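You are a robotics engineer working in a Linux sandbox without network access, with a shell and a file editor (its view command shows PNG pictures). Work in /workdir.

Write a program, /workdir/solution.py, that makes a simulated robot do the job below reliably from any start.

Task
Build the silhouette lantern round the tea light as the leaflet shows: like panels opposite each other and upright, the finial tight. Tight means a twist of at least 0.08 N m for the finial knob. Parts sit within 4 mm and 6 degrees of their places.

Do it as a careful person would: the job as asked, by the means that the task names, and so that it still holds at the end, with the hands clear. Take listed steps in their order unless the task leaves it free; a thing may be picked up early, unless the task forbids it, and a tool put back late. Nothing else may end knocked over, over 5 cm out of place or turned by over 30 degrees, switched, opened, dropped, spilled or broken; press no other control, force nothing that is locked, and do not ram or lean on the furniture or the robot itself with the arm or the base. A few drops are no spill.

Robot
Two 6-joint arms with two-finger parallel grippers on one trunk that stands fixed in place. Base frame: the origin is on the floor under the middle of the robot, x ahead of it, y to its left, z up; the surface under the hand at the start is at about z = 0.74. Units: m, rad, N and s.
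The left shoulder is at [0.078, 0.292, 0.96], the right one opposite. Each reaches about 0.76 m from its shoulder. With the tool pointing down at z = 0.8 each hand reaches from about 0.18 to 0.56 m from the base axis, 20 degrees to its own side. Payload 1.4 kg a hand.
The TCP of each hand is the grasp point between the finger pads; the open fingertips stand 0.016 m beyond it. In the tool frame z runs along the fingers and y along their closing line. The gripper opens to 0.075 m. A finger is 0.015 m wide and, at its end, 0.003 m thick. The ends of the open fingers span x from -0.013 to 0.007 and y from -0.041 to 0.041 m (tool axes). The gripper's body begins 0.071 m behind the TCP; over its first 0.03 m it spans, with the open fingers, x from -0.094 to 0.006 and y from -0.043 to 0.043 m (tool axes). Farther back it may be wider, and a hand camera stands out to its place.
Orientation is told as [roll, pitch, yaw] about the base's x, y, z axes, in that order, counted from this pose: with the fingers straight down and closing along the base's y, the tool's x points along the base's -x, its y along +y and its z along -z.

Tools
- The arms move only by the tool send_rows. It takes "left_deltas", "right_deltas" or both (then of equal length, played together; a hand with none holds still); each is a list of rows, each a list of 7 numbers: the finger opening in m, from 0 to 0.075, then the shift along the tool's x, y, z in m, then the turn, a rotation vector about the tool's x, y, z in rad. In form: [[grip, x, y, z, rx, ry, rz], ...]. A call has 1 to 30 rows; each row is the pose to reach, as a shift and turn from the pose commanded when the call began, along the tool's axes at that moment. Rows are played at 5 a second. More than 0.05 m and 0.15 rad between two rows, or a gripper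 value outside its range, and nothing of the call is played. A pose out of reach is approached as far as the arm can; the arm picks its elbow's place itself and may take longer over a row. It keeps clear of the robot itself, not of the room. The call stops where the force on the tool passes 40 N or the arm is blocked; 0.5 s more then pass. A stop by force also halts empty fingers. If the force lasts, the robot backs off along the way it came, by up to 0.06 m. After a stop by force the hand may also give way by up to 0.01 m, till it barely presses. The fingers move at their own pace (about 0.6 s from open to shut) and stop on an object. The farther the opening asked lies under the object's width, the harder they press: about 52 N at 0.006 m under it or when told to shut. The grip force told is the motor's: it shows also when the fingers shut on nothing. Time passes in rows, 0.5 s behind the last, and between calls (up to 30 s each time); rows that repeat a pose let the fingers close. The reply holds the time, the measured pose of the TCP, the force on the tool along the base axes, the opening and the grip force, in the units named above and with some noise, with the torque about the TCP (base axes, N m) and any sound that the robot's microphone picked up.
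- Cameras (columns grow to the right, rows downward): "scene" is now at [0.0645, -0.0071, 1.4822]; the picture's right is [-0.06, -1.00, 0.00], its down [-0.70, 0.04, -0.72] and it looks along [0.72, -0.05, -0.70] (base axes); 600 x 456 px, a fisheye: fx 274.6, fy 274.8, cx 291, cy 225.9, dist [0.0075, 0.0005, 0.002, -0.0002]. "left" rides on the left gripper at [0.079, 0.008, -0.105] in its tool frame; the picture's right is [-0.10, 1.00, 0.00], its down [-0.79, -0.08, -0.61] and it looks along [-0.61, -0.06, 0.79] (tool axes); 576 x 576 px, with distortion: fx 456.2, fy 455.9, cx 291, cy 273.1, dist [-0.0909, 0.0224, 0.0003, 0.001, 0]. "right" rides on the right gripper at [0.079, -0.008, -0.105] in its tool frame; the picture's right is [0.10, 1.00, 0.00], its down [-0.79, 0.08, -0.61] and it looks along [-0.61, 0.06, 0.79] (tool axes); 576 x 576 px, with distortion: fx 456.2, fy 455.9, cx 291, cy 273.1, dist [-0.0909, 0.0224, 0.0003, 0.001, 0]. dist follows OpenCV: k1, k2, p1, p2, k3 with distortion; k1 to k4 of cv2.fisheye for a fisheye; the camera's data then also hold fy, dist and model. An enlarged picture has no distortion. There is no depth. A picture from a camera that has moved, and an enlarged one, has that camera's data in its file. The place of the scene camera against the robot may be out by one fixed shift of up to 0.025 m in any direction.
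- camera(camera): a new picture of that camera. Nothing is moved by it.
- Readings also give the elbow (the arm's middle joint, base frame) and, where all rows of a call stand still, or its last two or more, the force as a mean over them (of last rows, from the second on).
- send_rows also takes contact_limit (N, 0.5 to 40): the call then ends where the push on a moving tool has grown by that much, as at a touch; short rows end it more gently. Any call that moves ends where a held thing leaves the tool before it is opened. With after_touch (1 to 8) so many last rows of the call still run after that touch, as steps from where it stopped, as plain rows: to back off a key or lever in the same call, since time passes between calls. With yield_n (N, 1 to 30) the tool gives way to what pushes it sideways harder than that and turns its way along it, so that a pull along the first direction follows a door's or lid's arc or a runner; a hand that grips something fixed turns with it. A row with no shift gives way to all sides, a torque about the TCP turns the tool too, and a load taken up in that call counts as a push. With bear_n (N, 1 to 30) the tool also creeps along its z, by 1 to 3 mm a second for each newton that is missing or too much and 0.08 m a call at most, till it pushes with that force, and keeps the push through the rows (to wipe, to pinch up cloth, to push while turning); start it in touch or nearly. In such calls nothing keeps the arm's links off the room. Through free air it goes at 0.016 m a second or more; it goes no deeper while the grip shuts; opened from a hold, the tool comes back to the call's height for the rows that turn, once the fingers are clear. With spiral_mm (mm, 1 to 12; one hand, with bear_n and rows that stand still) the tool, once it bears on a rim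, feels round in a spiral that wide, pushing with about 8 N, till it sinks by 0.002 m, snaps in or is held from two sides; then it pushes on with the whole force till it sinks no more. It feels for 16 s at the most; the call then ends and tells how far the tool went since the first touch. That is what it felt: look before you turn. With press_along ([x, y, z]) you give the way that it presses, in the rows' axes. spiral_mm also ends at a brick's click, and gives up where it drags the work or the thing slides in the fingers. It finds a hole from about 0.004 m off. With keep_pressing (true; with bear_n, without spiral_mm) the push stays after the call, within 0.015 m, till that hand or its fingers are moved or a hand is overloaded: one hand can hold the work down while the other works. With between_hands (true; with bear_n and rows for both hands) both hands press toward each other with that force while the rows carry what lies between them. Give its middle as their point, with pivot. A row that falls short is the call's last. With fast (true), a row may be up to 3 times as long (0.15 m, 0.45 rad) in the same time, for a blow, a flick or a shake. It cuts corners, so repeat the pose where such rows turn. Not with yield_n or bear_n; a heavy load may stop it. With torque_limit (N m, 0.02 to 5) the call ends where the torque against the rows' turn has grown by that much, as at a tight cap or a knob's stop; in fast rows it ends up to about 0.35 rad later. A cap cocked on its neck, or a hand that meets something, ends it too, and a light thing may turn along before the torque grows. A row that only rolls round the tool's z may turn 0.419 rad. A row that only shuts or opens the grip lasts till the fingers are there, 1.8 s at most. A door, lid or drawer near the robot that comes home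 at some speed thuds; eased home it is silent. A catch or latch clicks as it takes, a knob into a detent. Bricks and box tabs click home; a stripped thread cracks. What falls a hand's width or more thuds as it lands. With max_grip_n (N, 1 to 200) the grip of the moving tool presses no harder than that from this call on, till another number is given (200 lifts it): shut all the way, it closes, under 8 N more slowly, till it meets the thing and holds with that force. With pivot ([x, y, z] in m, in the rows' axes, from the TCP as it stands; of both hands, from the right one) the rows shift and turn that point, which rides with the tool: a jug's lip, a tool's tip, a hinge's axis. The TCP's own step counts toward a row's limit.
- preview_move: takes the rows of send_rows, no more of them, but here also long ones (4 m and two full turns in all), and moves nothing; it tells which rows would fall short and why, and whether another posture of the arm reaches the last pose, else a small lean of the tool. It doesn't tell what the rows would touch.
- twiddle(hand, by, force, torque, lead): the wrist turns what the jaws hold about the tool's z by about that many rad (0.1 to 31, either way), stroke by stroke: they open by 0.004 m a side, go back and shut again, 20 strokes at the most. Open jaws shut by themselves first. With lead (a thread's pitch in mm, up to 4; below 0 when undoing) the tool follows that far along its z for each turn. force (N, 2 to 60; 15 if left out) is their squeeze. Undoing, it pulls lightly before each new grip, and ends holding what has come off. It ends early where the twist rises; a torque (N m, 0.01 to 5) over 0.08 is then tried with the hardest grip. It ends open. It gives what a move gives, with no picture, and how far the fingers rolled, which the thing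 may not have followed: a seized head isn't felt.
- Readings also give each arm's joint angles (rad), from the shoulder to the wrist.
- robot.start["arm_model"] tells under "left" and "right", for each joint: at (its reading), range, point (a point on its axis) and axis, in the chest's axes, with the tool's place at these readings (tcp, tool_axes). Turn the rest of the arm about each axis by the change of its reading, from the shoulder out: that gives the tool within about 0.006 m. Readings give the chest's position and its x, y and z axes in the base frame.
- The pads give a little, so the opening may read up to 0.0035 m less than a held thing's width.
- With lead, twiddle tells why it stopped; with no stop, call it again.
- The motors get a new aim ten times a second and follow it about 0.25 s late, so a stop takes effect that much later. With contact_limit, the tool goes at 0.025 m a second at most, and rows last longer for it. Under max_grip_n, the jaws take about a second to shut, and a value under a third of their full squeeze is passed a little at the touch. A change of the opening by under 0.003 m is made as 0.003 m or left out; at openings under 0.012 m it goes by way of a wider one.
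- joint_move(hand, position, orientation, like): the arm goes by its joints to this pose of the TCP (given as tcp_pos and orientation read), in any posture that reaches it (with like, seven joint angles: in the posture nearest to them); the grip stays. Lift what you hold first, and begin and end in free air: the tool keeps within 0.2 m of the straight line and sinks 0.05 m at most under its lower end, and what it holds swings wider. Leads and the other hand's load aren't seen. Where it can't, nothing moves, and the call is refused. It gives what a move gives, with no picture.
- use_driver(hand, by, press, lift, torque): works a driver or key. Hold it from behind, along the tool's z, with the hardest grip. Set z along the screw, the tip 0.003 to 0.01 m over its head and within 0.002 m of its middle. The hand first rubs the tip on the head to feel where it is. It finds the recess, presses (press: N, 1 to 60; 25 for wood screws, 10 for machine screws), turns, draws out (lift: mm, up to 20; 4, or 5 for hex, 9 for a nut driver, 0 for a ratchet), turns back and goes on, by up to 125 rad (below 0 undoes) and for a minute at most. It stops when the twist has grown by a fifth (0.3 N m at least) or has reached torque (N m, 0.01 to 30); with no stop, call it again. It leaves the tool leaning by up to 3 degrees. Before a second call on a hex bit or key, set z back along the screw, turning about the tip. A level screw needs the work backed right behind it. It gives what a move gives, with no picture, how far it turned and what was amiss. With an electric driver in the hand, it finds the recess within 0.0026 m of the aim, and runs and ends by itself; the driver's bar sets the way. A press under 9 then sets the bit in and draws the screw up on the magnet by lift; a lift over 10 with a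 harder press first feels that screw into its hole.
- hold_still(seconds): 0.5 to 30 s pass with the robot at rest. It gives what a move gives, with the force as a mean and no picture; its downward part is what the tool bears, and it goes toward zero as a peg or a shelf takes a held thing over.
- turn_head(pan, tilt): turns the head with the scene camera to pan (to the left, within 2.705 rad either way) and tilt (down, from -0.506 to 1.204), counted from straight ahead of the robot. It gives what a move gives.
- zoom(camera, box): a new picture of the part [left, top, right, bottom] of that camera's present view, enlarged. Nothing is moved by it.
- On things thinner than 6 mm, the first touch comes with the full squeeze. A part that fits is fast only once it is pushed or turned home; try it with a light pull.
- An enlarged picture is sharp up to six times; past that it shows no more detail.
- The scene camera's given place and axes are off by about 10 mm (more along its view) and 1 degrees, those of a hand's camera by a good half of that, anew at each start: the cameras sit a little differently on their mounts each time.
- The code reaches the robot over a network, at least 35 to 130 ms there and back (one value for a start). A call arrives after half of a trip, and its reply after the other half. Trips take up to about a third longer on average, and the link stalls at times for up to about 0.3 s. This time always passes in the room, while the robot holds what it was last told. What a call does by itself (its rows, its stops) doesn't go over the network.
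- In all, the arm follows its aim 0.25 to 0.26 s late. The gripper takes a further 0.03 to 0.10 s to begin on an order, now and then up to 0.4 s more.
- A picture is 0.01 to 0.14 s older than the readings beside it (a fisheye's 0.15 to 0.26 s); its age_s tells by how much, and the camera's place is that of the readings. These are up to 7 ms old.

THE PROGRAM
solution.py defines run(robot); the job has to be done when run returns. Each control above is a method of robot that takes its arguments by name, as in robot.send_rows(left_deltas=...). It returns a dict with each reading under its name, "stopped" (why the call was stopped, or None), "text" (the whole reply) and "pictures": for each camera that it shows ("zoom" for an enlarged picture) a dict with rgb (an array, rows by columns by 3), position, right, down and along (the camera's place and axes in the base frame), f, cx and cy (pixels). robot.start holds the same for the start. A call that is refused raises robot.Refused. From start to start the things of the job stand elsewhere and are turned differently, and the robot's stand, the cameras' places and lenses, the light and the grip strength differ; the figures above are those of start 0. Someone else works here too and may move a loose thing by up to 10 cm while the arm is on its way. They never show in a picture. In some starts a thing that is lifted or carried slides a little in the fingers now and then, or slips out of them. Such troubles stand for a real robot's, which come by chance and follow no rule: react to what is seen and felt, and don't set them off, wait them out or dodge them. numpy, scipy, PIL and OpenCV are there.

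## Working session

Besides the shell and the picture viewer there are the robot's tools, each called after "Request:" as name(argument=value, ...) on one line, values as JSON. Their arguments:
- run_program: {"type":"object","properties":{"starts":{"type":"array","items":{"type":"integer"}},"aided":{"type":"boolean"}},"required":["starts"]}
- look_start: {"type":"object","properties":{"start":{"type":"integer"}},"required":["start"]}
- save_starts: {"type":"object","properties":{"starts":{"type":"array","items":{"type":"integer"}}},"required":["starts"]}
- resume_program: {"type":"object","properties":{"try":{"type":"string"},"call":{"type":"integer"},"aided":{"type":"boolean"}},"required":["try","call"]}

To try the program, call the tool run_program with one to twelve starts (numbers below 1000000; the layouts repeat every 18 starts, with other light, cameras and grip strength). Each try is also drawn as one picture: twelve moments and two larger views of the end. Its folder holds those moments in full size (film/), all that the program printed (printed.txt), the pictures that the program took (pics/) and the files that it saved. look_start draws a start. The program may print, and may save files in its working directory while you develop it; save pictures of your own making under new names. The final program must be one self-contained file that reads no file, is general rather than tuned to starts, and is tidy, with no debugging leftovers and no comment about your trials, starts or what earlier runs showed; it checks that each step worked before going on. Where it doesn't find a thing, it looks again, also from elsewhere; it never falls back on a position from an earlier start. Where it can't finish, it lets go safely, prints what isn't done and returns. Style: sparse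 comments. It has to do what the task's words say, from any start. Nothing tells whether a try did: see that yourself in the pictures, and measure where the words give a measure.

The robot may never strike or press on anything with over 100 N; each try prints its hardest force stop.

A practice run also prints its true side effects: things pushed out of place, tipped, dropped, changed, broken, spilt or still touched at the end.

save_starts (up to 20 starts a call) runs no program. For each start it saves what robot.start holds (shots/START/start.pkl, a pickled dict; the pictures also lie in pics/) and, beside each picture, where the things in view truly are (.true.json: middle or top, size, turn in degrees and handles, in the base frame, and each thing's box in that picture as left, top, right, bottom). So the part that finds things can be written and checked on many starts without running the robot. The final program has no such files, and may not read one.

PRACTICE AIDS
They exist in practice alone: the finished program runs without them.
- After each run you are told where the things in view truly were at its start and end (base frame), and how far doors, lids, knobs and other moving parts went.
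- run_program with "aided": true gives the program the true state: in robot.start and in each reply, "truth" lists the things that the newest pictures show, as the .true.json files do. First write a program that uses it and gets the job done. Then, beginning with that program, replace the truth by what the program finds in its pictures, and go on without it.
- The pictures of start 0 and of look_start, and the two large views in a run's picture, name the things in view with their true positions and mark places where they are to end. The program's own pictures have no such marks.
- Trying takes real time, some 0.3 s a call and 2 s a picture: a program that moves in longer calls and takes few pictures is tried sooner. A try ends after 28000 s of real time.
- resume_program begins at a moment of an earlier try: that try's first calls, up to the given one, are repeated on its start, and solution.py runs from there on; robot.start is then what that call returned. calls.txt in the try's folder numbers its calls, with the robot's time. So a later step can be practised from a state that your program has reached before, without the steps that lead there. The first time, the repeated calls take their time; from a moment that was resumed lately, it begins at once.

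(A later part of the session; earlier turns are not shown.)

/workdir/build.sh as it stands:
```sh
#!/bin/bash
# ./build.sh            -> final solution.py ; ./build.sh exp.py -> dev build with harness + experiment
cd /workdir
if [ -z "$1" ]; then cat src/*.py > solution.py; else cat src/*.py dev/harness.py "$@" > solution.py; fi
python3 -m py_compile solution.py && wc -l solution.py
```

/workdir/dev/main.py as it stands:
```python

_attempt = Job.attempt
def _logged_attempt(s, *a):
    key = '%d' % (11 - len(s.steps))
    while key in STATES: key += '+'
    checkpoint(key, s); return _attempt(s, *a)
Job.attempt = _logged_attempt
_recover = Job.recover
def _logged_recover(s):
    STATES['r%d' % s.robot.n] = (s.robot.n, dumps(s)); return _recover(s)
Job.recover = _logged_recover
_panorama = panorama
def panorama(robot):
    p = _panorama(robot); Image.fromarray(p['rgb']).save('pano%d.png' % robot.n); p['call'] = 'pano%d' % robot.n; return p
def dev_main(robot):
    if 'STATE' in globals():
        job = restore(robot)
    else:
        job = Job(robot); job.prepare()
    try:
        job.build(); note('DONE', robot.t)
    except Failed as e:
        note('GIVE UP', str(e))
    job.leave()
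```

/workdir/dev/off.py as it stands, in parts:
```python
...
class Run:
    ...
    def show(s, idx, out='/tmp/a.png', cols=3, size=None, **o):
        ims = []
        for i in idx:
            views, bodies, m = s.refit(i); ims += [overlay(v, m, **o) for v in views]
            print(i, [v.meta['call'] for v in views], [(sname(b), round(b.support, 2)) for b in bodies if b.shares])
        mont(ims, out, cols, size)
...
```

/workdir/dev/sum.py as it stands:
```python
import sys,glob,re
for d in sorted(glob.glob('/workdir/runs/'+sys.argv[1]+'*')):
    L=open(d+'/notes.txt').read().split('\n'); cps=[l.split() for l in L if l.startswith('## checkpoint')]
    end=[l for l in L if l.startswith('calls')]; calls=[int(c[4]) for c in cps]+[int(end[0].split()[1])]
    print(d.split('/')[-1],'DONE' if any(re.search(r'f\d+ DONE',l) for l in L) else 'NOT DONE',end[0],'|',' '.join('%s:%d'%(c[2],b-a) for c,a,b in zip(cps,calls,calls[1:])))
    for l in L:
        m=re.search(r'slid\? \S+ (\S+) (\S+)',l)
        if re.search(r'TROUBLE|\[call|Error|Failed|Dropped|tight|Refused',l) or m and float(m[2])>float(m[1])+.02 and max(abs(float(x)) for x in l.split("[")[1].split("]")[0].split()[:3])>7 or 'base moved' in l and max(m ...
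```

View /tmp/d0.png

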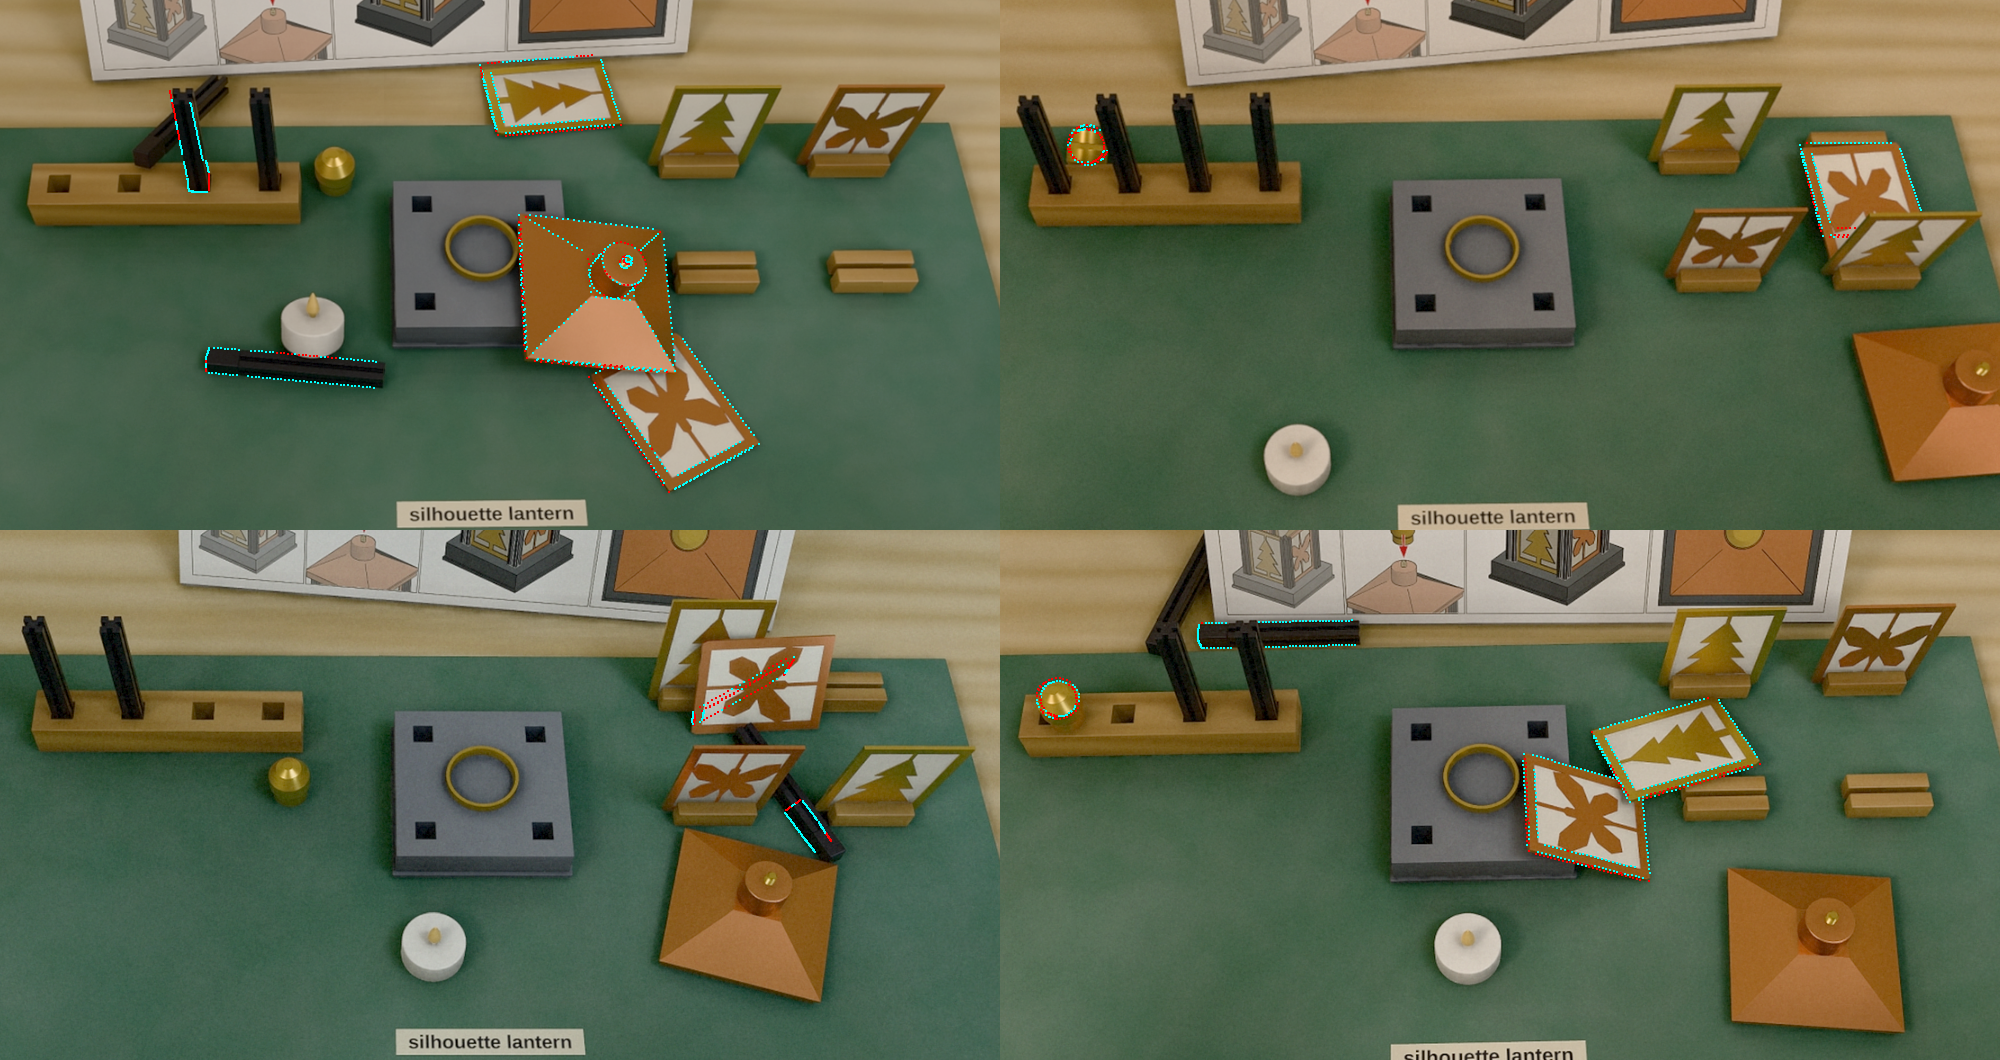

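View /tmp/d1.png

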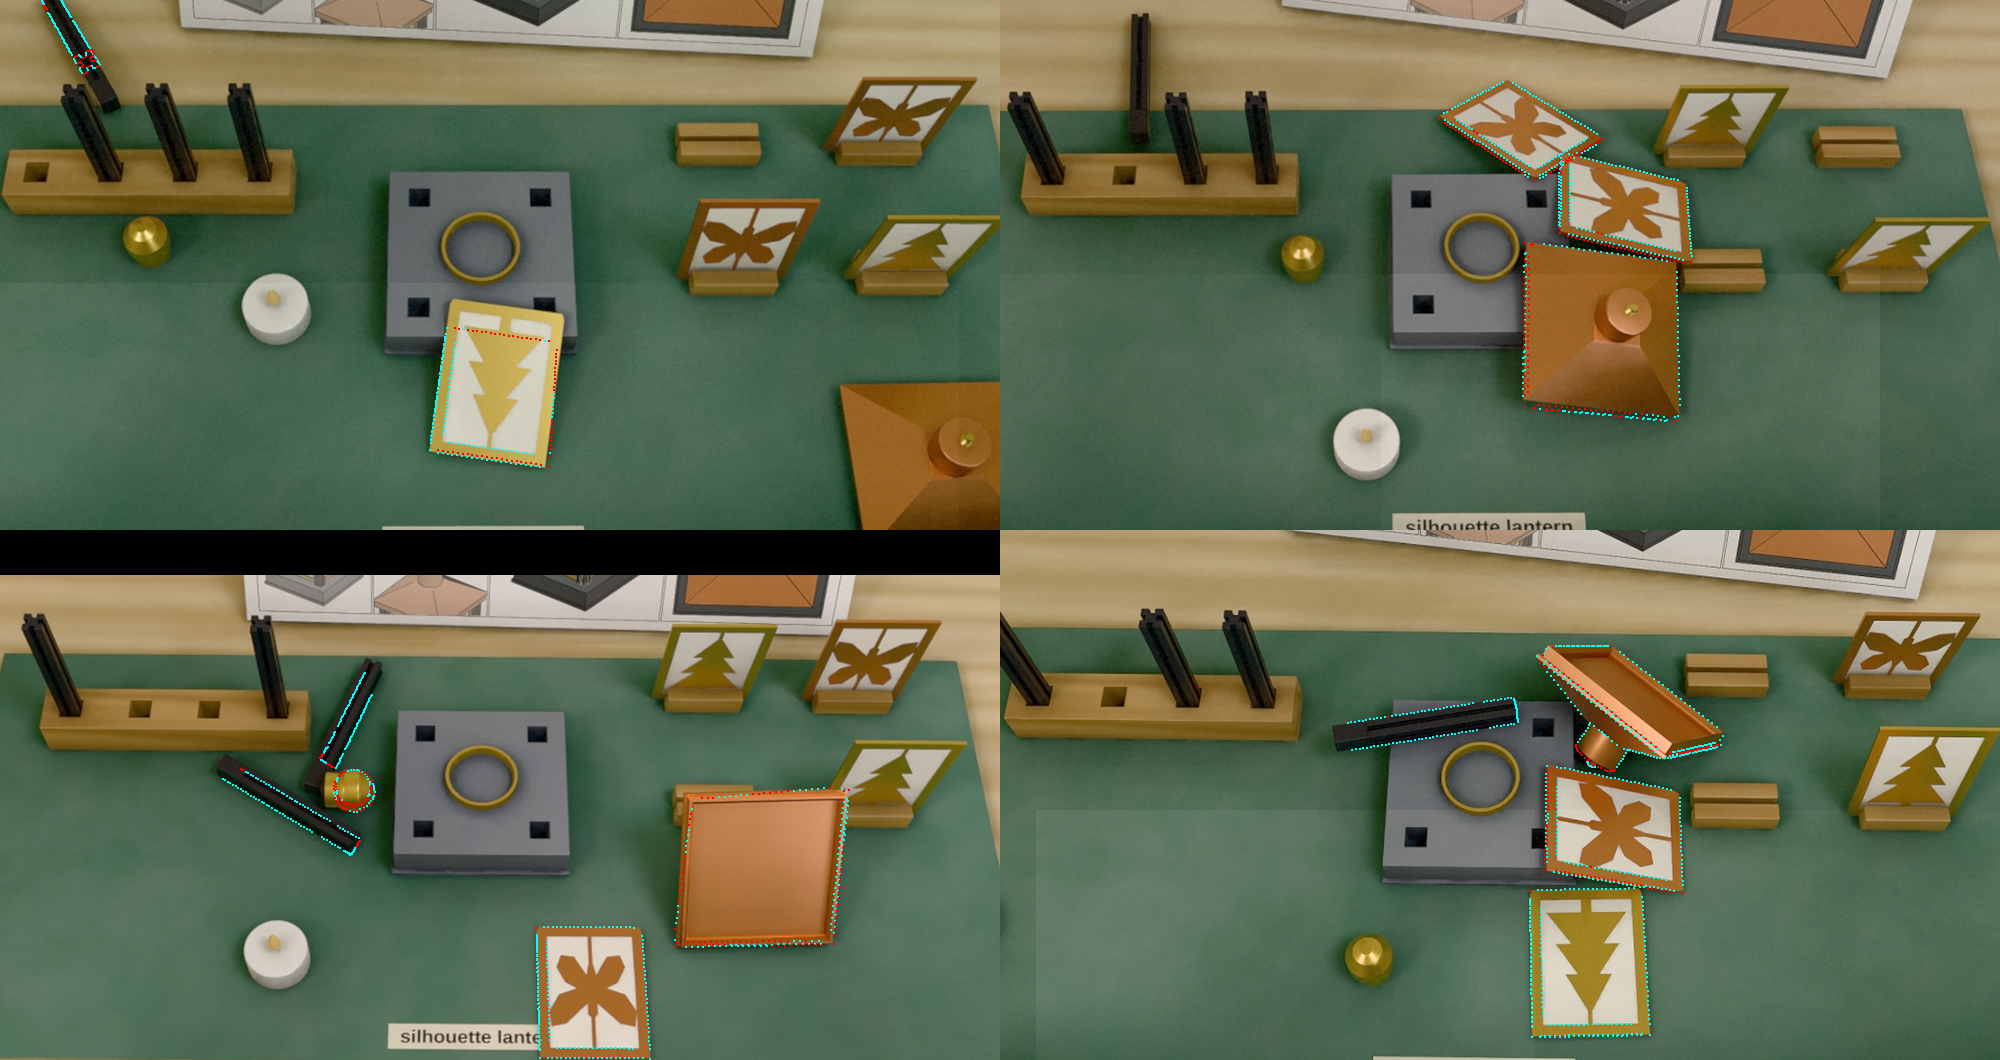

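```bash
cd /workdir && cp /tmp/fall.py dev/fall_proto.py && cp /tmp/t6.py dev/t6.py && cp /tmp/t7.py dev/t7.py && tar czf bak/v5.tgz src dev build.sh && ./build.sh dev/main.py
```

```text
2187 solution.py
```

Request:
run_program(starts=[76,83,84,85,86,87,88,89])

```text
start 76: the program ran to its end; ended at 1035 s after 612 calls; force stops 0; side effects: none; picture: runs/029_start76/film.png
truly, at the start (base frame, m): battery tea light middle [0.338, 0.155, 0.766], turned -35.0 degrees; corner post middle [0.427, 0.197, 0.803], turned -90.0 degrees; corner post middle [0.427, 0.152, 0.803], turned -90.0 degrees; corner post middle [0.427, 0.107, 0.803], turned -90.0 degrees; corner post middle [0.427, 0.062, 0.803], turned -90.0 degrees; fir tree panel middle [0.455, -0.22, 0.792], turned -90.0 degrees; butterfly panel middle [0.455, -0.32, 0.792], turned -90.0 degrees; fir tree panel middle [0.365, -0.32, 0.792], turned -90.0 degrees; butterfly panel middle [0.365, -0.22, 0.792], turned -90.0 degrees; lantern roof middle [0.267, -0.26, 0.776], turned -90.0 degrees; finial knob middle [0.284, 0.192, 0.764], turned -103.0 degrees; lantern base middle [0.372, -0.07, 0.765], turned -90.0 degrees; green job board middle [0.342, -0.07, 0.756], turned -90.0 degrees; lantern leaflet middle [0.644, -0.128, 0.873], turned -87.0 degrees
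truly, at the end (base frame, m): battery tea light middle [0.371, -0.07, 0.792], turned 100.0 degrees; corner post middle [0.408, -0.105, 0.809], turned -90.0 degrees; corner post middle [0.408, -0.033, 0.809], turned 180.0 degrees; corner post middle [0.336, -0.106, 0.809], turned -180.0 degrees; corner post middle [0.335, -0.034, 0.809], turned 180.0 degrees; fir tree panel middle [0.336, -0.069, 0.818], turned 89.0 degrees; butterfly panel middle [0.371, -0.105, 0.818], turned 180.0 degrees; lantern roof middle [0.372, -0.07, 0.883], turned 0.0 degrees; finial knob middle [0.372, -0.07, 0.92], turned -46.0 degrees; pendant box middle [0.372, -0.76, 0.749], turned -86.0 degrees
 610 f355 DONE 1024.7

start 83: the program ran to its end; ended at 1194 s after 737 calls; force stops 0; side effects: none; picture: runs/029_start83/film.png
truly, at the start (base frame, m): battery tea light middle [0.287, 0.045, 0.766], turned 170.0 degrees; corner post middle [0.477, 0.198, 0.803], turned -90.0 degrees; corner post middle [0.477, 0.153, 0.803], turned -90.0 degrees; corner post middle [0.477, 0.108, 0.803], turned -90.0 degrees; corner post middle [0.477, 0.063, 0.803], turned -90.0 degrees; fir tree panel middle [0.505, -0.22, 0.792], turned -90.0 degrees; butterfly panel middle [0.505, -0.32, 0.792], turned -90.0 degrees; fir tree panel middle [0.415, -0.32, 0.792], turned -90.0 degrees; butterfly panel middle [0.415, -0.22, 0.792], turned -90.0 degrees; lantern roof middle [0.325, -0.348, 0.776], turned -86.0 degrees; lantern base middle [0.422, -0.07, 0.765], turned -90.0 degrees; green job board middle [0.392, -0.07, 0.756], turned -90.0 degrees; lantern leaflet middle [0.693, -0.075, 0.873], turned -85.0 degrees
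truly, at the end (base frame, m): corner post middle [0.458, -0.105, 0.809], turned -91.0 degrees; corner post middle [0.458, -0.033, 0.809], turned 0.0 degrees; corner post middle [0.386, -0.105, 0.809], turned -91.0 degrees; corner post middle [0.386, -0.033, 0.809], turned 0.0 degrees; fir tree panel middle [0.386, -0.069, 0.818], turned 89.0 degrees; butterfly panel middle [0.421, -0.105, 0.818], turned 179.0 degrees; lantern roof middle [0.423, -0.069, 0.883], turned 180.0 degrees; finial knob middle [0.423, -0.069, 0.92], turned 12.0 degrees; pendant box middle [0.422, -0.76, 0.749], turned -86.0 degrees
 735 f428 DONE 1183.2

start 84: the program ran to its end; ended at 1070 s after 619 calls; force stops 0; side effects: none; picture: runs/029_start84/film.png
truly, at the start (base frame, m): battery tea light middle [0.373, -0.018, 0.766], turned 40.0 degrees; corner post middle [0.527, 0.198, 0.803], turned -90.0 degrees; corner post middle [0.527, 0.153, 0.803], turned -90.0 degrees; corner post middle [0.527, 0.108, 0.803], turned -90.0 degrees; corner post middle [0.527, 0.063, 0.803], turned -90.0 degrees; fir tree panel middle [0.555, -0.22, 0.792], turned -90.0 degrees; butterfly panel middle [0.555, -0.32, 0.792], turned -90.0 degrees; fir tree panel middle [0.465, -0.32, 0.792], turned -90.0 degrees; butterfly panel middle [0.465, -0.22, 0.792], turned -90.0 degrees; lantern roof middle [0.389, -0.232, 0.776], turned -16.0 degrees; finial knob middle [0.48, 0.051, 0.764], turned -51.0 degrees; pendant box middle [0.472, -0.76, 0.749], turned -86.0 degrees
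truly, at the end (base frame, m): corner post middle [0.508, -0.105, 0.809], turned -90.0 degrees; corner post middle [0.508, -0.033, 0.809], turned -90.0 degrees; corner post middle [0.436, -0.106, 0.809], turned 180.0 degrees; corner post middle [0.435, -0.033, 0.809], turned -90.0 degrees; fir tree panel middle [0.436, -0.069, 0.818], turned 90.0 degrees; butterfly panel middle [0.471, -0.105, 0.818], turned -180.0 degrees; lantern roof middle [0.471, -0.069, 0.883], turned 0.0 degrees; finial knob middle [0.471, -0.069, 0.92], turned 3.0 degrees
 617 f393 DONE 1060.0

start 85: the program ran to its end; ended at 1098 s after 649 calls; force stops 0; side effects: none; picture: runs/029_start85/film.png
truly, at the start (base frame, m): battery tea light middle [0.293, 0.006, 0.766], turned -14.0 degrees; corner post middle [0.477, 0.248, 0.803], turned -90.0 degrees; corner post middle [0.477, 0.203, 0.803], turned -90.0 degrees; corner post middle [0.477, 0.158, 0.803], turned -90.0 degrees; corner post middle [0.477, 0.113, 0.803], turned -90.0 degrees; fir tree panel middle [0.505, -0.17, 0.792], turned -90.0 degrees; butterfly panel middle [0.505, -0.27, 0.792], turned -90.0 degrees; fir tree panel middle [0.415, -0.27, 0.792], turned -90.0 degrees; butterfly panel middle [0.415, -0.17, 0.792], turned -90.0 degrees; lantern roof middle [0.317, -0.21, 0.776], turned -90.0 degrees; finial knob middle [0.431, 0.297, 0.764], turned -156.0 degrees; lantern base middle [0.422, -0.02, 0.765], turned -90.0 degrees; green job board middle [0.392, -0.02, 0.756], turned -90.0 degrees; lantern leaflet middle [0.657, -0.055, 0.873], turned -91.0 degrees
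truly, at the end (base frame, m): corner post middle [0.458, -0.056, 0.809], turned -91.0 degrees; corner post middle [0.458, 0.016, 0.809], turned 90.0 degrees; corner post middle [0.386, -0.056, 0.809], turned 180.0 degrees; corner post middle [0.386, 0.016, 0.809], turned -1.0 degrees; fir tree panel middle [0.386, -0.019, 0.818], turned -91.0 degrees; butterfly panel middle [0.422, -0.056, 0.818], turned 180.0 degrees; lantern roof middle [0.421, -0.02, 0.883], turned 90.0 degrees; finial knob middle [0.421, -0.02, 0.92], turned -160.0 degrees; pendant box middle [0.422, -0.71, 0.749], turned -86.0 degrees; wax tin middle [0.512, -0.71, 0.748], turned -90.0 degrees
 647 f399 DONE 1088.1

start 86: the program ran to its end; ended at 1147 s after 668 calls; force stops 0; side effects: none; picture: runs/029_start86/film.png
truly, at the start (base frame, m): battery tea light middle [0.258, 0.208, 0.766], turned -112.0 degrees; corner post middle [0.427, 0.247, 0.803], turned -90.0 degrees; corner post middle [0.427, 0.202, 0.803], turned -90.0 degrees; corner post middle [0.427, 0.157, 0.803], turned -90.0 degrees; corner post middle [0.427, 0.112, 0.803], turned -90.0 degrees; fir tree panel middle [0.455, -0.17, 0.792], turned -90.0 degrees; butterfly panel middle [0.455, -0.27, 0.792], turned -90.0 degrees; fir tree panel middle [0.365, -0.27, 0.792], turned -90.0 degrees; butterfly panel middle [0.365, -0.17, 0.792], turned -90.0 degrees; lantern roof middle [0.267, -0.21, 0.776], turned -90.0 degrees; finial knob middle [0.385, 0.178, 0.764], turned -88.0 degrees; lantern base middle [0.372, -0.02, 0.765], turned -90.0 degrees; green job board middle [0.342, -0.02, 0.756], turned -90.0 degrees; lantern leaflet middle [0.64, -0.038, 0.873], turned -93.0 degrees
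truly, at the end (base frame, m): corner post middle [0.408, -0.056, 0.809], turned 0.0 degrees; corner post middle [0.408, 0.016, 0.809], turned 179.0 degrees; corner post middle [0.336, -0.056, 0.809], turned -91.0 degrees; corner post middle [0.336, 0.016, 0.809], turned -1.0 degrees; fir tree panel middle [0.336, -0.019, 0.818], turned -91.0 degrees; lantern roof middle [0.372, -0.019, 0.883], turned 0.0 degrees; finial knob middle [0.372, -0.019, 0.92], turned -107.0 degrees; pendant box middle [0.372, -0.71, 0.749], turned -86.0 degrees; wax tin middle [0.462, -0.71, 0.748], turned -90.0 degrees
 666 f404 DONE 1136.1

start 87: the program ran to its end; ended at 1697 s after 1140 calls; force stops 0; side effects: none; picture: runs/029_start87/film.png
truly, at the start (base frame, m): battery tea light middle [0.36, 0.136, 0.766], turned 162.0 degrees; corner post middle [0.427, 0.198, 0.803], turned -90.0 degrees; corner post middle [0.427, 0.153, 0.803], turned -90.0 degrees; corner post middle [0.427, 0.108, 0.803], turned -90.0 degrees; corner post middle [0.427, 0.063, 0.803], turned -90.0 degrees; fir tree panel middle [0.455, -0.22, 0.792], turned -90.0 degrees; butterfly panel middle [0.455, -0.32, 0.792], turned -90.0 degrees; fir tree panel middle [0.365, -0.32, 0.792], turned -90.0 degrees; butterfly panel middle [0.365, -0.22, 0.792], turned -90.0 degrees; lantern roof middle [0.287, -0.234, 0.776], turned 78.0 degrees; finial knob middle [0.365, 0.08, 0.764], turned 95.0 degrees; lantern base middle [0.372, -0.07, 0.765], turned -90.0 degrees; green job board middle [0.342, -0.07, 0.756], turned -90.0 degrees; lantern leaflet middle [0.646, -0.162, 0.873], turned -99.0 degrees
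truly, at the end (base frame, m): corner post middle [0.406, -0.096, 0.809], turned -175.0 degrees; corner post middle [0.334, -0.102, 0.809], turned -176.0 degrees; corner post middle [0.328, -0.03, 0.809], turned -85.0 degrees; fir tree panel middle [0.331, -0.066, 0.818], turned 95.0 degrees; lantern roof middle [0.367, -0.064, 0.883], turned 4.0 degrees; finial knob middle [0.367, -0.064, 0.92], turned 95.0 degrees; pendant box middle [0.372, -0.76, 0.749], turned -86.0 degrees; wax tin middle [0.462, -0.76, 0.748], turned -90.0 degrees
1138 f686 DONE 1687.9

start 88: the program ran to its end; ended at 1189 s after 707 calls; force stops 0; side effects: none; picture: runs/029_start88/film.png
truly, at the start (base frame, m): battery tea light middle [0.355, 0.118, 0.766], turned -174.0 degrees; corner post middle [0.527, 0.247, 0.803], turned -90.0 degrees; corner post middle [0.527, 0.202, 0.803], turned -90.0 degrees; corner post middle [0.527, 0.157, 0.803], turned -90.0 degrees; corner post middle [0.527, 0.112, 0.803], turned -90.0 degrees; fir tree panel middle [0.555, -0.17, 0.792], turned -90.0 degrees; butterfly panel middle [0.555, -0.27, 0.792], turned -90.0 degrees; fir tree panel middle [0.465, -0.27, 0.792], turned -90.0 degrees; butterfly panel middle [0.465, -0.17, 0.792], turned -90.0 degrees; lantern roof middle [0.389, -0.175, 0.776], turned 174.0 degrees; finial knob middle [0.394, 0.24, 0.764], turned 71.0 degrees; pendant box middle [0.472, -0.71, 0.749], turned -86.0 degrees
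truly, at the end (base frame, m): corner post middle [0.436, -0.056, 0.809], turned -90.0 degrees; corner post middle [0.436, 0.016, 0.809], turned -90.0 degrees; fir tree panel middle [0.437, -0.019, 0.818], turned -90.0 degrees; lantern roof middle [0.473, -0.02, 0.883], turned 179.0 degrees; finial knob middle [0.473, -0.02, 0.92], turned 79.0 degrees; pendant box middle [0.472, -0.71, 0.749], turned -86.0 degrees
 705 f453 DONE 1178.7

start 89: the program ran to its end; ended at 1079 s after 627 calls; force stops 0; side effects: none; picture: runs/029_start89/film.png
truly, at the start (base frame, m): battery tea light middle [0.279, 0.329, 0.766], turned 41.0 degrees; corner post middle [0.427, 0.298, 0.803], turned -90.0 degrees; corner post middle [0.427, 0.253, 0.803], turned -90.0 degrees; corner post middle [0.427, 0.208, 0.803], turned -90.0 degrees; corner post middle [0.427, 0.163, 0.803], turned -90.0 degrees; fir tree panel middle [0.455, -0.12, 0.792], turned -90.0 degrees; butterfly panel middle [0.455, -0.22, 0.792], turned -90.0 degrees; fir tree panel middle [0.365, -0.22, 0.792], turned -90.0 degrees; butterfly panel middle [0.365, -0.12, 0.792], turned -90.0 degrees; lantern roof middle [0.291, -0.186, 0.776], turned 87.0 degrees; finial knob middle [0.232, 0.023, 0.764], turned 174.0 degrees; pendant box middle [0.372, -0.66, 0.749], turned -86.0 degrees; wax tin middle [0.462, -0.66, 0.748], turned -90.0 degrees
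truly, at the end (base frame, m): battery tea light middle [0.372, 0.031, 0.792], turned 10.0 degrees; corner post middle [0.408, -0.006, 0.809], turned 179.0 degrees; corner post middle [0.408, 0.066, 0.809], turned 89.0 degrees; corner post middle [0.336, -0.006, 0.809], turned 90.0 degrees; corner post middle [0.336, 0.066, 0.809], turned 179.0 degrees; fir tree panel middle [0.336, 0.03, 0.818], turned -90.0 degrees; butterfly panel middle [0.372, -0.006, 0.818], turned 180.0 degrees; lantern roof middle [0.372, 0.03, 0.883], turned 90.0 degrees; finial knob middle [0.372, 0.03, 0.92], turned -101.0 degrees; pendant box middle [0.372, -0.66, 0.749], turned -86.0 degrees; wax tin middle [0.462, -0.66, 0.748], turned -90.0 degrees
 625 f396 DONE 1067.7
```

```bash
cd /workdir && python3 dev/sum.py 029
```

```text
029_start76 DONE calls 612 cpu 179 fits 355 | 0:29 1:41 2:31 3:69 4:34 5:37 6:35 7:41 8:37 9:22 10:174
     601 f343 tight [0.   0.   0.25 0.3 ] 0.07
029_start83 DONE calls 737 cpu 214 fits 428 | 0:27 1:71 2:51 3:72 4:31 5:54 6:66 7:48 8:39 9:27 10:188
     726 f420 tight [0.   0.   0.2  0.46] 0.07
029_start84 DONE calls 619 cpu 187 fits 393 | 0:24 1:38 2:35 3:33 4:33 5:50 6:40 7:43 8:40 9:28 10:193
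     608 f381 tight [0.   0.   0.26 0.34] 0.08
029_start85 DONE calls 649 cpu 180 fits 399 | 0:25 1:49 2:43 3:36 4:38 5:49 6:40 7:43 8:46 9:26 10:192
     638 f387 tight [0.   0.   0.33 0.24] 0.075
029_start86 DONE calls 668 cpu 220 fits 404 | 0:15 0+:31 1:40 2:29 3:30 4:30 5:47 6:47 7:47 8:54 8+:29 9:28 10:179
      65 f25 TROUBLE the tea light isn't where it was
     414 f237 TROUBLE the panel isn't seen in the hand
     657 f392 tight [0.   0.   0.2  0.33] 0.04
029_start87 DONE calls 1140 cpu 354 fits 686 | 0:28 1:38 2:156 2+:160 2++:130 3:155 4:31 5:40 6:46 7:37 8:37 9:31 10:188
     273 f157 TROUBLE the post doesn't go into its socket
     285 f157 base moved 0.84 [-2.2  2.7 -0.   0.   0.  45.8]
     432 f253 TROUBLE the post doesn't go into its socket
    1129 f674 tight [0.   0.   0.15 0.19 0.27 0.26] 0.08
029_start88 DONE calls 707 cpu 224 fits 453 | 0:15 0+:24 1:39 2:60 3:37 4:42 5:54 6:46 7:40 8:41 9:38 10:209
      65 f25 TROUBLE the tea light isn't where it was
     696 f441 tight [0.   0.   0.05 0.06 0.12 0.18 0.24] 0.06
029_start89 DONE calls 627 cpu 176 fits 396 | 0:27 1:32 2:35 3:48 4:29 5:41 6:59 7:46 8:43 9:36 10:169
     616 f384 tight [0.   0.   0.39 0.33] 0.08
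```

```bash
cd /workdir && awk '/checkpoint 1 /,/checkpoint 2\+ /' runs/029_start87/notes.txt | cut -c1-130 | head -90; grep -m3 -E "tuned" runs/029_start87/notes.txt
```

```text
## checkpoint 1 call 91 t 195.6
  94 f43 spot post 0.68 [ 1.   4.4  0.7 12.4  2.   0.7]
 100 f43 take left 30.0 [-1.6  1.  -0.9  3.7  3.5 -2.7] 0.0114
 104 f44 watch 11 0.63 0.94
 106 f48 slid? slid 0.69 0.76 [-0.09  0.07  0.  ] [ -1.6   0.2 -24.8   4.   32.5  -0.1]
 109 f51 line up [-1.7  3.2 -3.8] [9.  3.6 6.3] 0.81
 114 f54 line up [-0.6 -2.   0.7] [-5.   1.5  2.6] 0.84
 120 f58 slid? slid 0.74 0.75 [-0.2   0.13  0.04] [ 0.1 -0.1 -3.3 -1.   6.1 -0. ]
 120 f58 corner [ 2.2  0.5 -2.2] [166.8 183.7  -1.5] 0.8
 124 f62 slid? slid 0.75 0.76 [-0.37 -0.09 -0.21] [ 0.1 -0.  -3.2  0.2  7.7 -0. ]
 124 f62 down [  2.    0.7 -17.9] [ 6.3 10.7 -2.9] 0.85
 129 f66 confirm post 0.87 [-0.2 -0.8  0.6 -2.9 -0.6 -0. ]
## checkpoint 2 call 129 t 246.8
 132 f67 spot post 0.87 [-4.   4.4 -1.1 10.9 -2.7 -0.6]
 136 f67 take left 10.0 [-0.1 -0.2 -1.   1.2  4.7  3.6] 0.0116
 140 f68 watch 31 0.55 0.96
 147 f75 slid? slid 0.73 0.77 [-0.05  0.02  0.03] [-0.2 -0.  -3.2 -3.5 -0.9  0. ]
 147 f75 line up [ 0.5  0.4 -4.2] [15.3  2.3 -1.2] 0.83
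 150 f78 line up [-1.8  0.1 -1.3] [-2.   5.5 -5.2] 0.81
 156 f81 corner [-3.   0.1 -4.1] [ 174.9 -186.8   -3.2] 0.9
 161 f84 corner [20.3  7.2 -2.2] [ 149.7 -125.    10.5] 0.76
 168 f90 line up [-0.2 -0.1  1.2] [-1.2  3.4 -8.8] 0.79
 174 f93 corner [-2.8 -0.4 -6.2] [ 175.5 -173.5    2.3] 0.81
 179 f96 corner [-3.   0.  -4.4] [ 173.5 -186.9   -9.3] 0.85
 184 f99 corner [-3.6  0.2 -4.1] [ 179.3 -186.6   -9.3] 0.88
 191 f105 line up [ 1.2  1.9 -1.7] [21.   0.7  3.9] 0.78
 197 f108 corner [-2.6 -0.2 -5.1] [ 177.7 -172.     3. ] 0.8
 202 f111 corner [-3.1  0.1 -4.4] [ 171.9 -194.2   -8.5] 0.87
 207 f114 corner [-3.5  0.4 -3.8] [ 172.6 -189.    -3.8] 0.91
 211 f118 slid? strayed 0.72 0.75 [ 0.32 -0.08  0.18] [ -1.7   0.5   3.2  -2.4 -27.9  -0. ]
 214 f121 line up [ 0.21  0.33 -0.76] [-3.7  1.6  3.5] 0.81
 220 f124 corner [-2.8  0.1 -3.9] [ 177.5 -173.3    1.3] 0.88
 225 f127 corner [ 8.5  4.7 -1.2] [ 159.6 -150.9   -3.8] 0.73
 233 f133 line up [-0.3 -0.4  1.2] [ 5.7  4.9 -0.5] 0.79
 239 f136 corner [-2.7 -0.2 -5.4] [ 177.4 -174.8   -4.7] 0.79
 244 f139 corner [-2.3  1.1 -2.3] [ 170.8 -183.3   -8.5] 0.87
 249 f142 corner [18.6  3.9 -1.9] [ 159.5 -129.9    8.4] 0.76
 256 f148 line up [-0.85 -0.13 -0.76] [-3.1  4.4  1.8] 0.78
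 262 f151 corner [-2.8 -0.4 -6.2] [ 174.7 -177.1    1.2] 0.84
 267 f154 corner [-3.3 -0.1 -5.7] [ 176.9 -184.8  -10.5] 0.88
 272 f157 corner [-2.9  0.1 -4.1] [ 177.4 -190.   -15.9] 0.83
 273 f157 TROUBLE the post doesn't go into its socket
 285 f157 base moved 0.84 [-2.2  2.7 -0.   0.   0.  45.8]
 285 f157 found roof None 0.68 0.0 [ -82.8 -167.3  -26.1   -0.    -0.  -264.2]
 285 f157 found post None 0.74 0.0 [ 56.5 176.4 -26.1   3.1   0.8 -15.3]
 285 f157 found post None 0.73 0.0 [ 56.8 131.1 -26.1   2.8   0.1 -40.8]
 285 f157 found panel fir 0.76 0.96 [  89.6 -152.7  -25.8 -102.8 -108.  1519.2]
 285 f157 found panel fir 0.76 1.01 [  -0.6 -253.4  -25.8 -104.8 -110.  1520.6]
 285 f157 found panel butterfly 0.74 -0.0005 [  89.5 -252.8  -25.8 -101.3 -106.8 1514.3]
 285 f157 found panel butterfly 0.73 -0.0144 [  -1.3 -153.   -25.9  -98.  -102.9 1520. ]
 285 f157 found finial None 0.65 0.0 [ -5.4 148.1 -26.1  -0.    0.  -50.2]
## checkpoint 2+ call 285 t 426.7
  45 f15 tuned 6 0.0024 [ -7.   12.8  13.3 -42.8  26.5  31.7  -3.1   8.    6.7   2.4   1.2  -1.4   3.9   1.7  -1.3]
  63 f24 tuned 6 0.0028 [  4.5  -2.7  -0.4 -45.5   7.7  33.8  -2.1   8.   -2.1   1.7  -0.7  -4.1  -0.9   1.3   1.2]
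```

```bash
cd /workdir && awk '/checkpoint 2\+ /,/checkpoint 4 /' runs/029_start87/notes.txt | grep -vE "found|slid|line up" | cut -c1-100 | head -100; PYTHONPATH=/workdir python3 -c "
from dev.off import *
r=Run('029_start87'); r.show([79,80,81],cols=4,size=500)
"
```

```text
## checkpoint 2+ call 285 t 426.7
 290 f158 watch 31 0.72 0.98
 301 f167 corner [-2.6 -0.  -4.4] [ 171.8 -169.    -1.5] 0.8
 306 f170 corner [-3.1  0.3 -3.3] [ 172.6 -184.8   -4.3] 0.85
 311 f173 corner [17.2  3.7 -1.9] [ 162.3 -140.9   10.7] 0.83
 324 f182 corner [-2.6 -0.3 -5.5] [ 175.5 -172.7    3.1] 0.79
 329 f185 corner [-3.6 -0.2 -6. ] [ 171.7 -187.    -3.7] 0.85
 334 f188 corner [ 5.7  9.  -2.2] [ 149.8 -169.2  -10.7] 0.85
 348 f199 corner [-3.4 -0.5 -6.9] [ 176.4 -170.7    2.7] 0.81
 353 f202 corner [-4.1 -0.3 -6.8] [ 174.8 -190.2   -9.9] 0.84
 358 f205 corner [-4.   0.1 -5.2] [ 175.7 -196.5  -12.3] 0.84
 371 f214 corner [-2.8 -0.5 -6.7] [ 172.9 -167.7    2.2] 0.73
 376 f217 corner [-3.8 -0.3 -6.8] [ 174.8 -186.2   -4.6] 0.84
 381 f220 corner [-1.9  1.4 -1.9] [ 171.5 -192.6  -13.6] 0.87
 385 f223 down [ 7.6  8.  -1.4] [-18.7  21.4   6.4] 0.87
 398 f232 corner [-2.8 -0.2 -5.3] [ 171.9 -177.1   -1.4] 0.73
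 403 f235 corner [-3.6 -0.1 -5.5] [ 178.3 -184.6   -3.3] 0.83
 408 f238 corner [-3.2  0.3 -3.6] [ 174.2 -204.2  -14.1] 0.8
 421 f247 corner [-2.9 -0.4 -6.4] [ 175.  -171.5   -0.7] 0.77
 426 f250 corner [-3.1  0.3 -3.5] [ 173.8 -186.1   -5.4] 0.81
 431 f253 corner [-3.   0.3 -3.2] [ 178.1 -193.6   -6.6] 0.76
 432 f253 TROUBLE the post doesn't go into its socket
 445 f253 base moved 0.83 [-1.4  1.6  0.  -0.   0.  24.3]
## checkpoint 2++ call 445 t 644.6
 449 f254 watch 31 0.73 0.98
 460 f263 corner [-1.9  0.1 -3.5] [ 176.8 -173.7    3.8] 0.74
 465 f266 corner [-2.6  0.2 -3.7] [ 172.6 -186.7   -3.4] 0.84
 470 f269 corner [24.8 14.4 -8.9] [ 121.1 -120.2   -0.2] 0.85
 483 f278 corner [-2.  -0.1 -4.7] [ 175.2 -175.6   -0.2] 0.79
 488 f281 corner [-2.5  0.  -4.9] [ 174.6 -184.    -2.2] 0.82
 493 f284 corner [-2.5  0.4 -3.2] [ 176.2 -192.6  -13.7] 0.77
 497 f287 down [ 8.4  5.3 -0.3] [ 1.5 15.4  8.3] 0.79
 510 f296 corner [-2.4 -0.4 -6.4] [ 175.7 -173.5    1.2] 0.79
 515 f299 corner [-1.5  1.1 -2.2] [ 169.4 -181.5   -7.4] 0.76
 520 f303 corner [ 1.7  3.  -1.8] [ 167.7 -173.4   -6. ] 0.68
 533 f312 corner [-2.3 -0.4 -6.1] [ 176.  -174.2    1.2] 0.72
 538 f315 corner [-2.8 -0.3 -6.5] [ 173.2 -184.2   -4.4] 0.78
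 543 f318 corner [-2.6  0.  -4.9] [ 175.  -189.9   -7.9] 0.78
 556 f327 corner [-2.1 -0.4 -5.9] [ 174.8 -174.1    3.8] 0.74
 561 f330 corner [-2.4  0.2 -4.1] [ 171.6 -184.4   -5. ] 0.71
 566 f333 corner [-2.5  0.1 -4.3] [ 175.  -191.1   -5.2] 0.72
 570 f336 down [ -0.3   0.4 -19.8] [ 3.7 -0.8 -1.7] 0.79
 575 f339 confirm post 0.82 [ 0.   0.1  0.4 -1.1 -1.7  0. ]
## checkpoint 3 call 575 t 824.2
 578 f340 spot post 0.86 [-3.2  3.8 -0.3  5.  -2.8  0.3]
 584 f340 take left 10.0 [ 0.7 -0.3 -1.4 -0.5  0.2  2.4] 0.0116
 590 f341 watch 5 0.67 0.95
 603 f350 corner [-2.2 -0.1 -3.5] [ 175.1 -183.1   -3.3] 0.82
 608 f353 corner [-3.1  0.1 -3. ] [ 174.2 -197.5   -3. ] 0.77
 613 f356 corner [15.5  2.7 -1.1] [ 169.2 -119.8    4.7] 0.79
 629 f368 corner [-1.  -0.5 -4.3] [ 173.2 -180.5   -0.7] 0.83
 634 f371 corner [-1.3 -0.5 -4.2] [ 175.8 -186.4   -2. ] 0.85
 639 f374 corner [-2.8 -0.1 -4.1] [ 171.2 -200.7   -1.5] 0.77
 643 f375 watch 4 0.68 0.95
 656 f384 corner [-1.  -0.1 -2.5] [ 173.2 -182.5   -1.4] 0.84
 661 f387 corner [-2.2  0.1 -2.4] [ 170.2 -192.6   -3.3] 0.78
 666 f390 corner [-2.7  0.  -3. ] [ 171.5 -200.    -1.4] 0.81
 679 f399 corner [-0.9 -0.4 -3.6] [ 170.  -179.4   -0.7] 0.85
 683 f402 down [1.3 1.7 0.6] [8.5 3.8 1.4] 0.84
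 696 f411 corner [-0.8 -0.5 -3.7] [ 172.7 -174.5    0.8] 0.84
 700 f414 down [3.7 3.7 0.5] [ 5.4 11.5 -1.7] 0.88
 716 f426 corner [ 0.76  0.74 -0.66] [ 174.2 -170.9    1.9] 0.87
 721 f429 corner [-0.6 -0.4 -3.4] [ 172.9 -179.1    3.5] 0.87
 725 f432 down [ -0.1   0.1 -19.5] [ 8.5 11.1 -4.3] 0.77
 730 f435 confirm post 0.84 [ 0.  -0.3  0.4 -3.4 -1.3  0. ]
## checkpoint 4 call 730 t 1008.0
79 [156] [('BASE', np.float64(0.96))]
80 [155, 156] [('BASE', np.float64(0.95)), ('POST', np.float64(0.9))]
81 [160] [('BASE', np.float64(0.96))]
```

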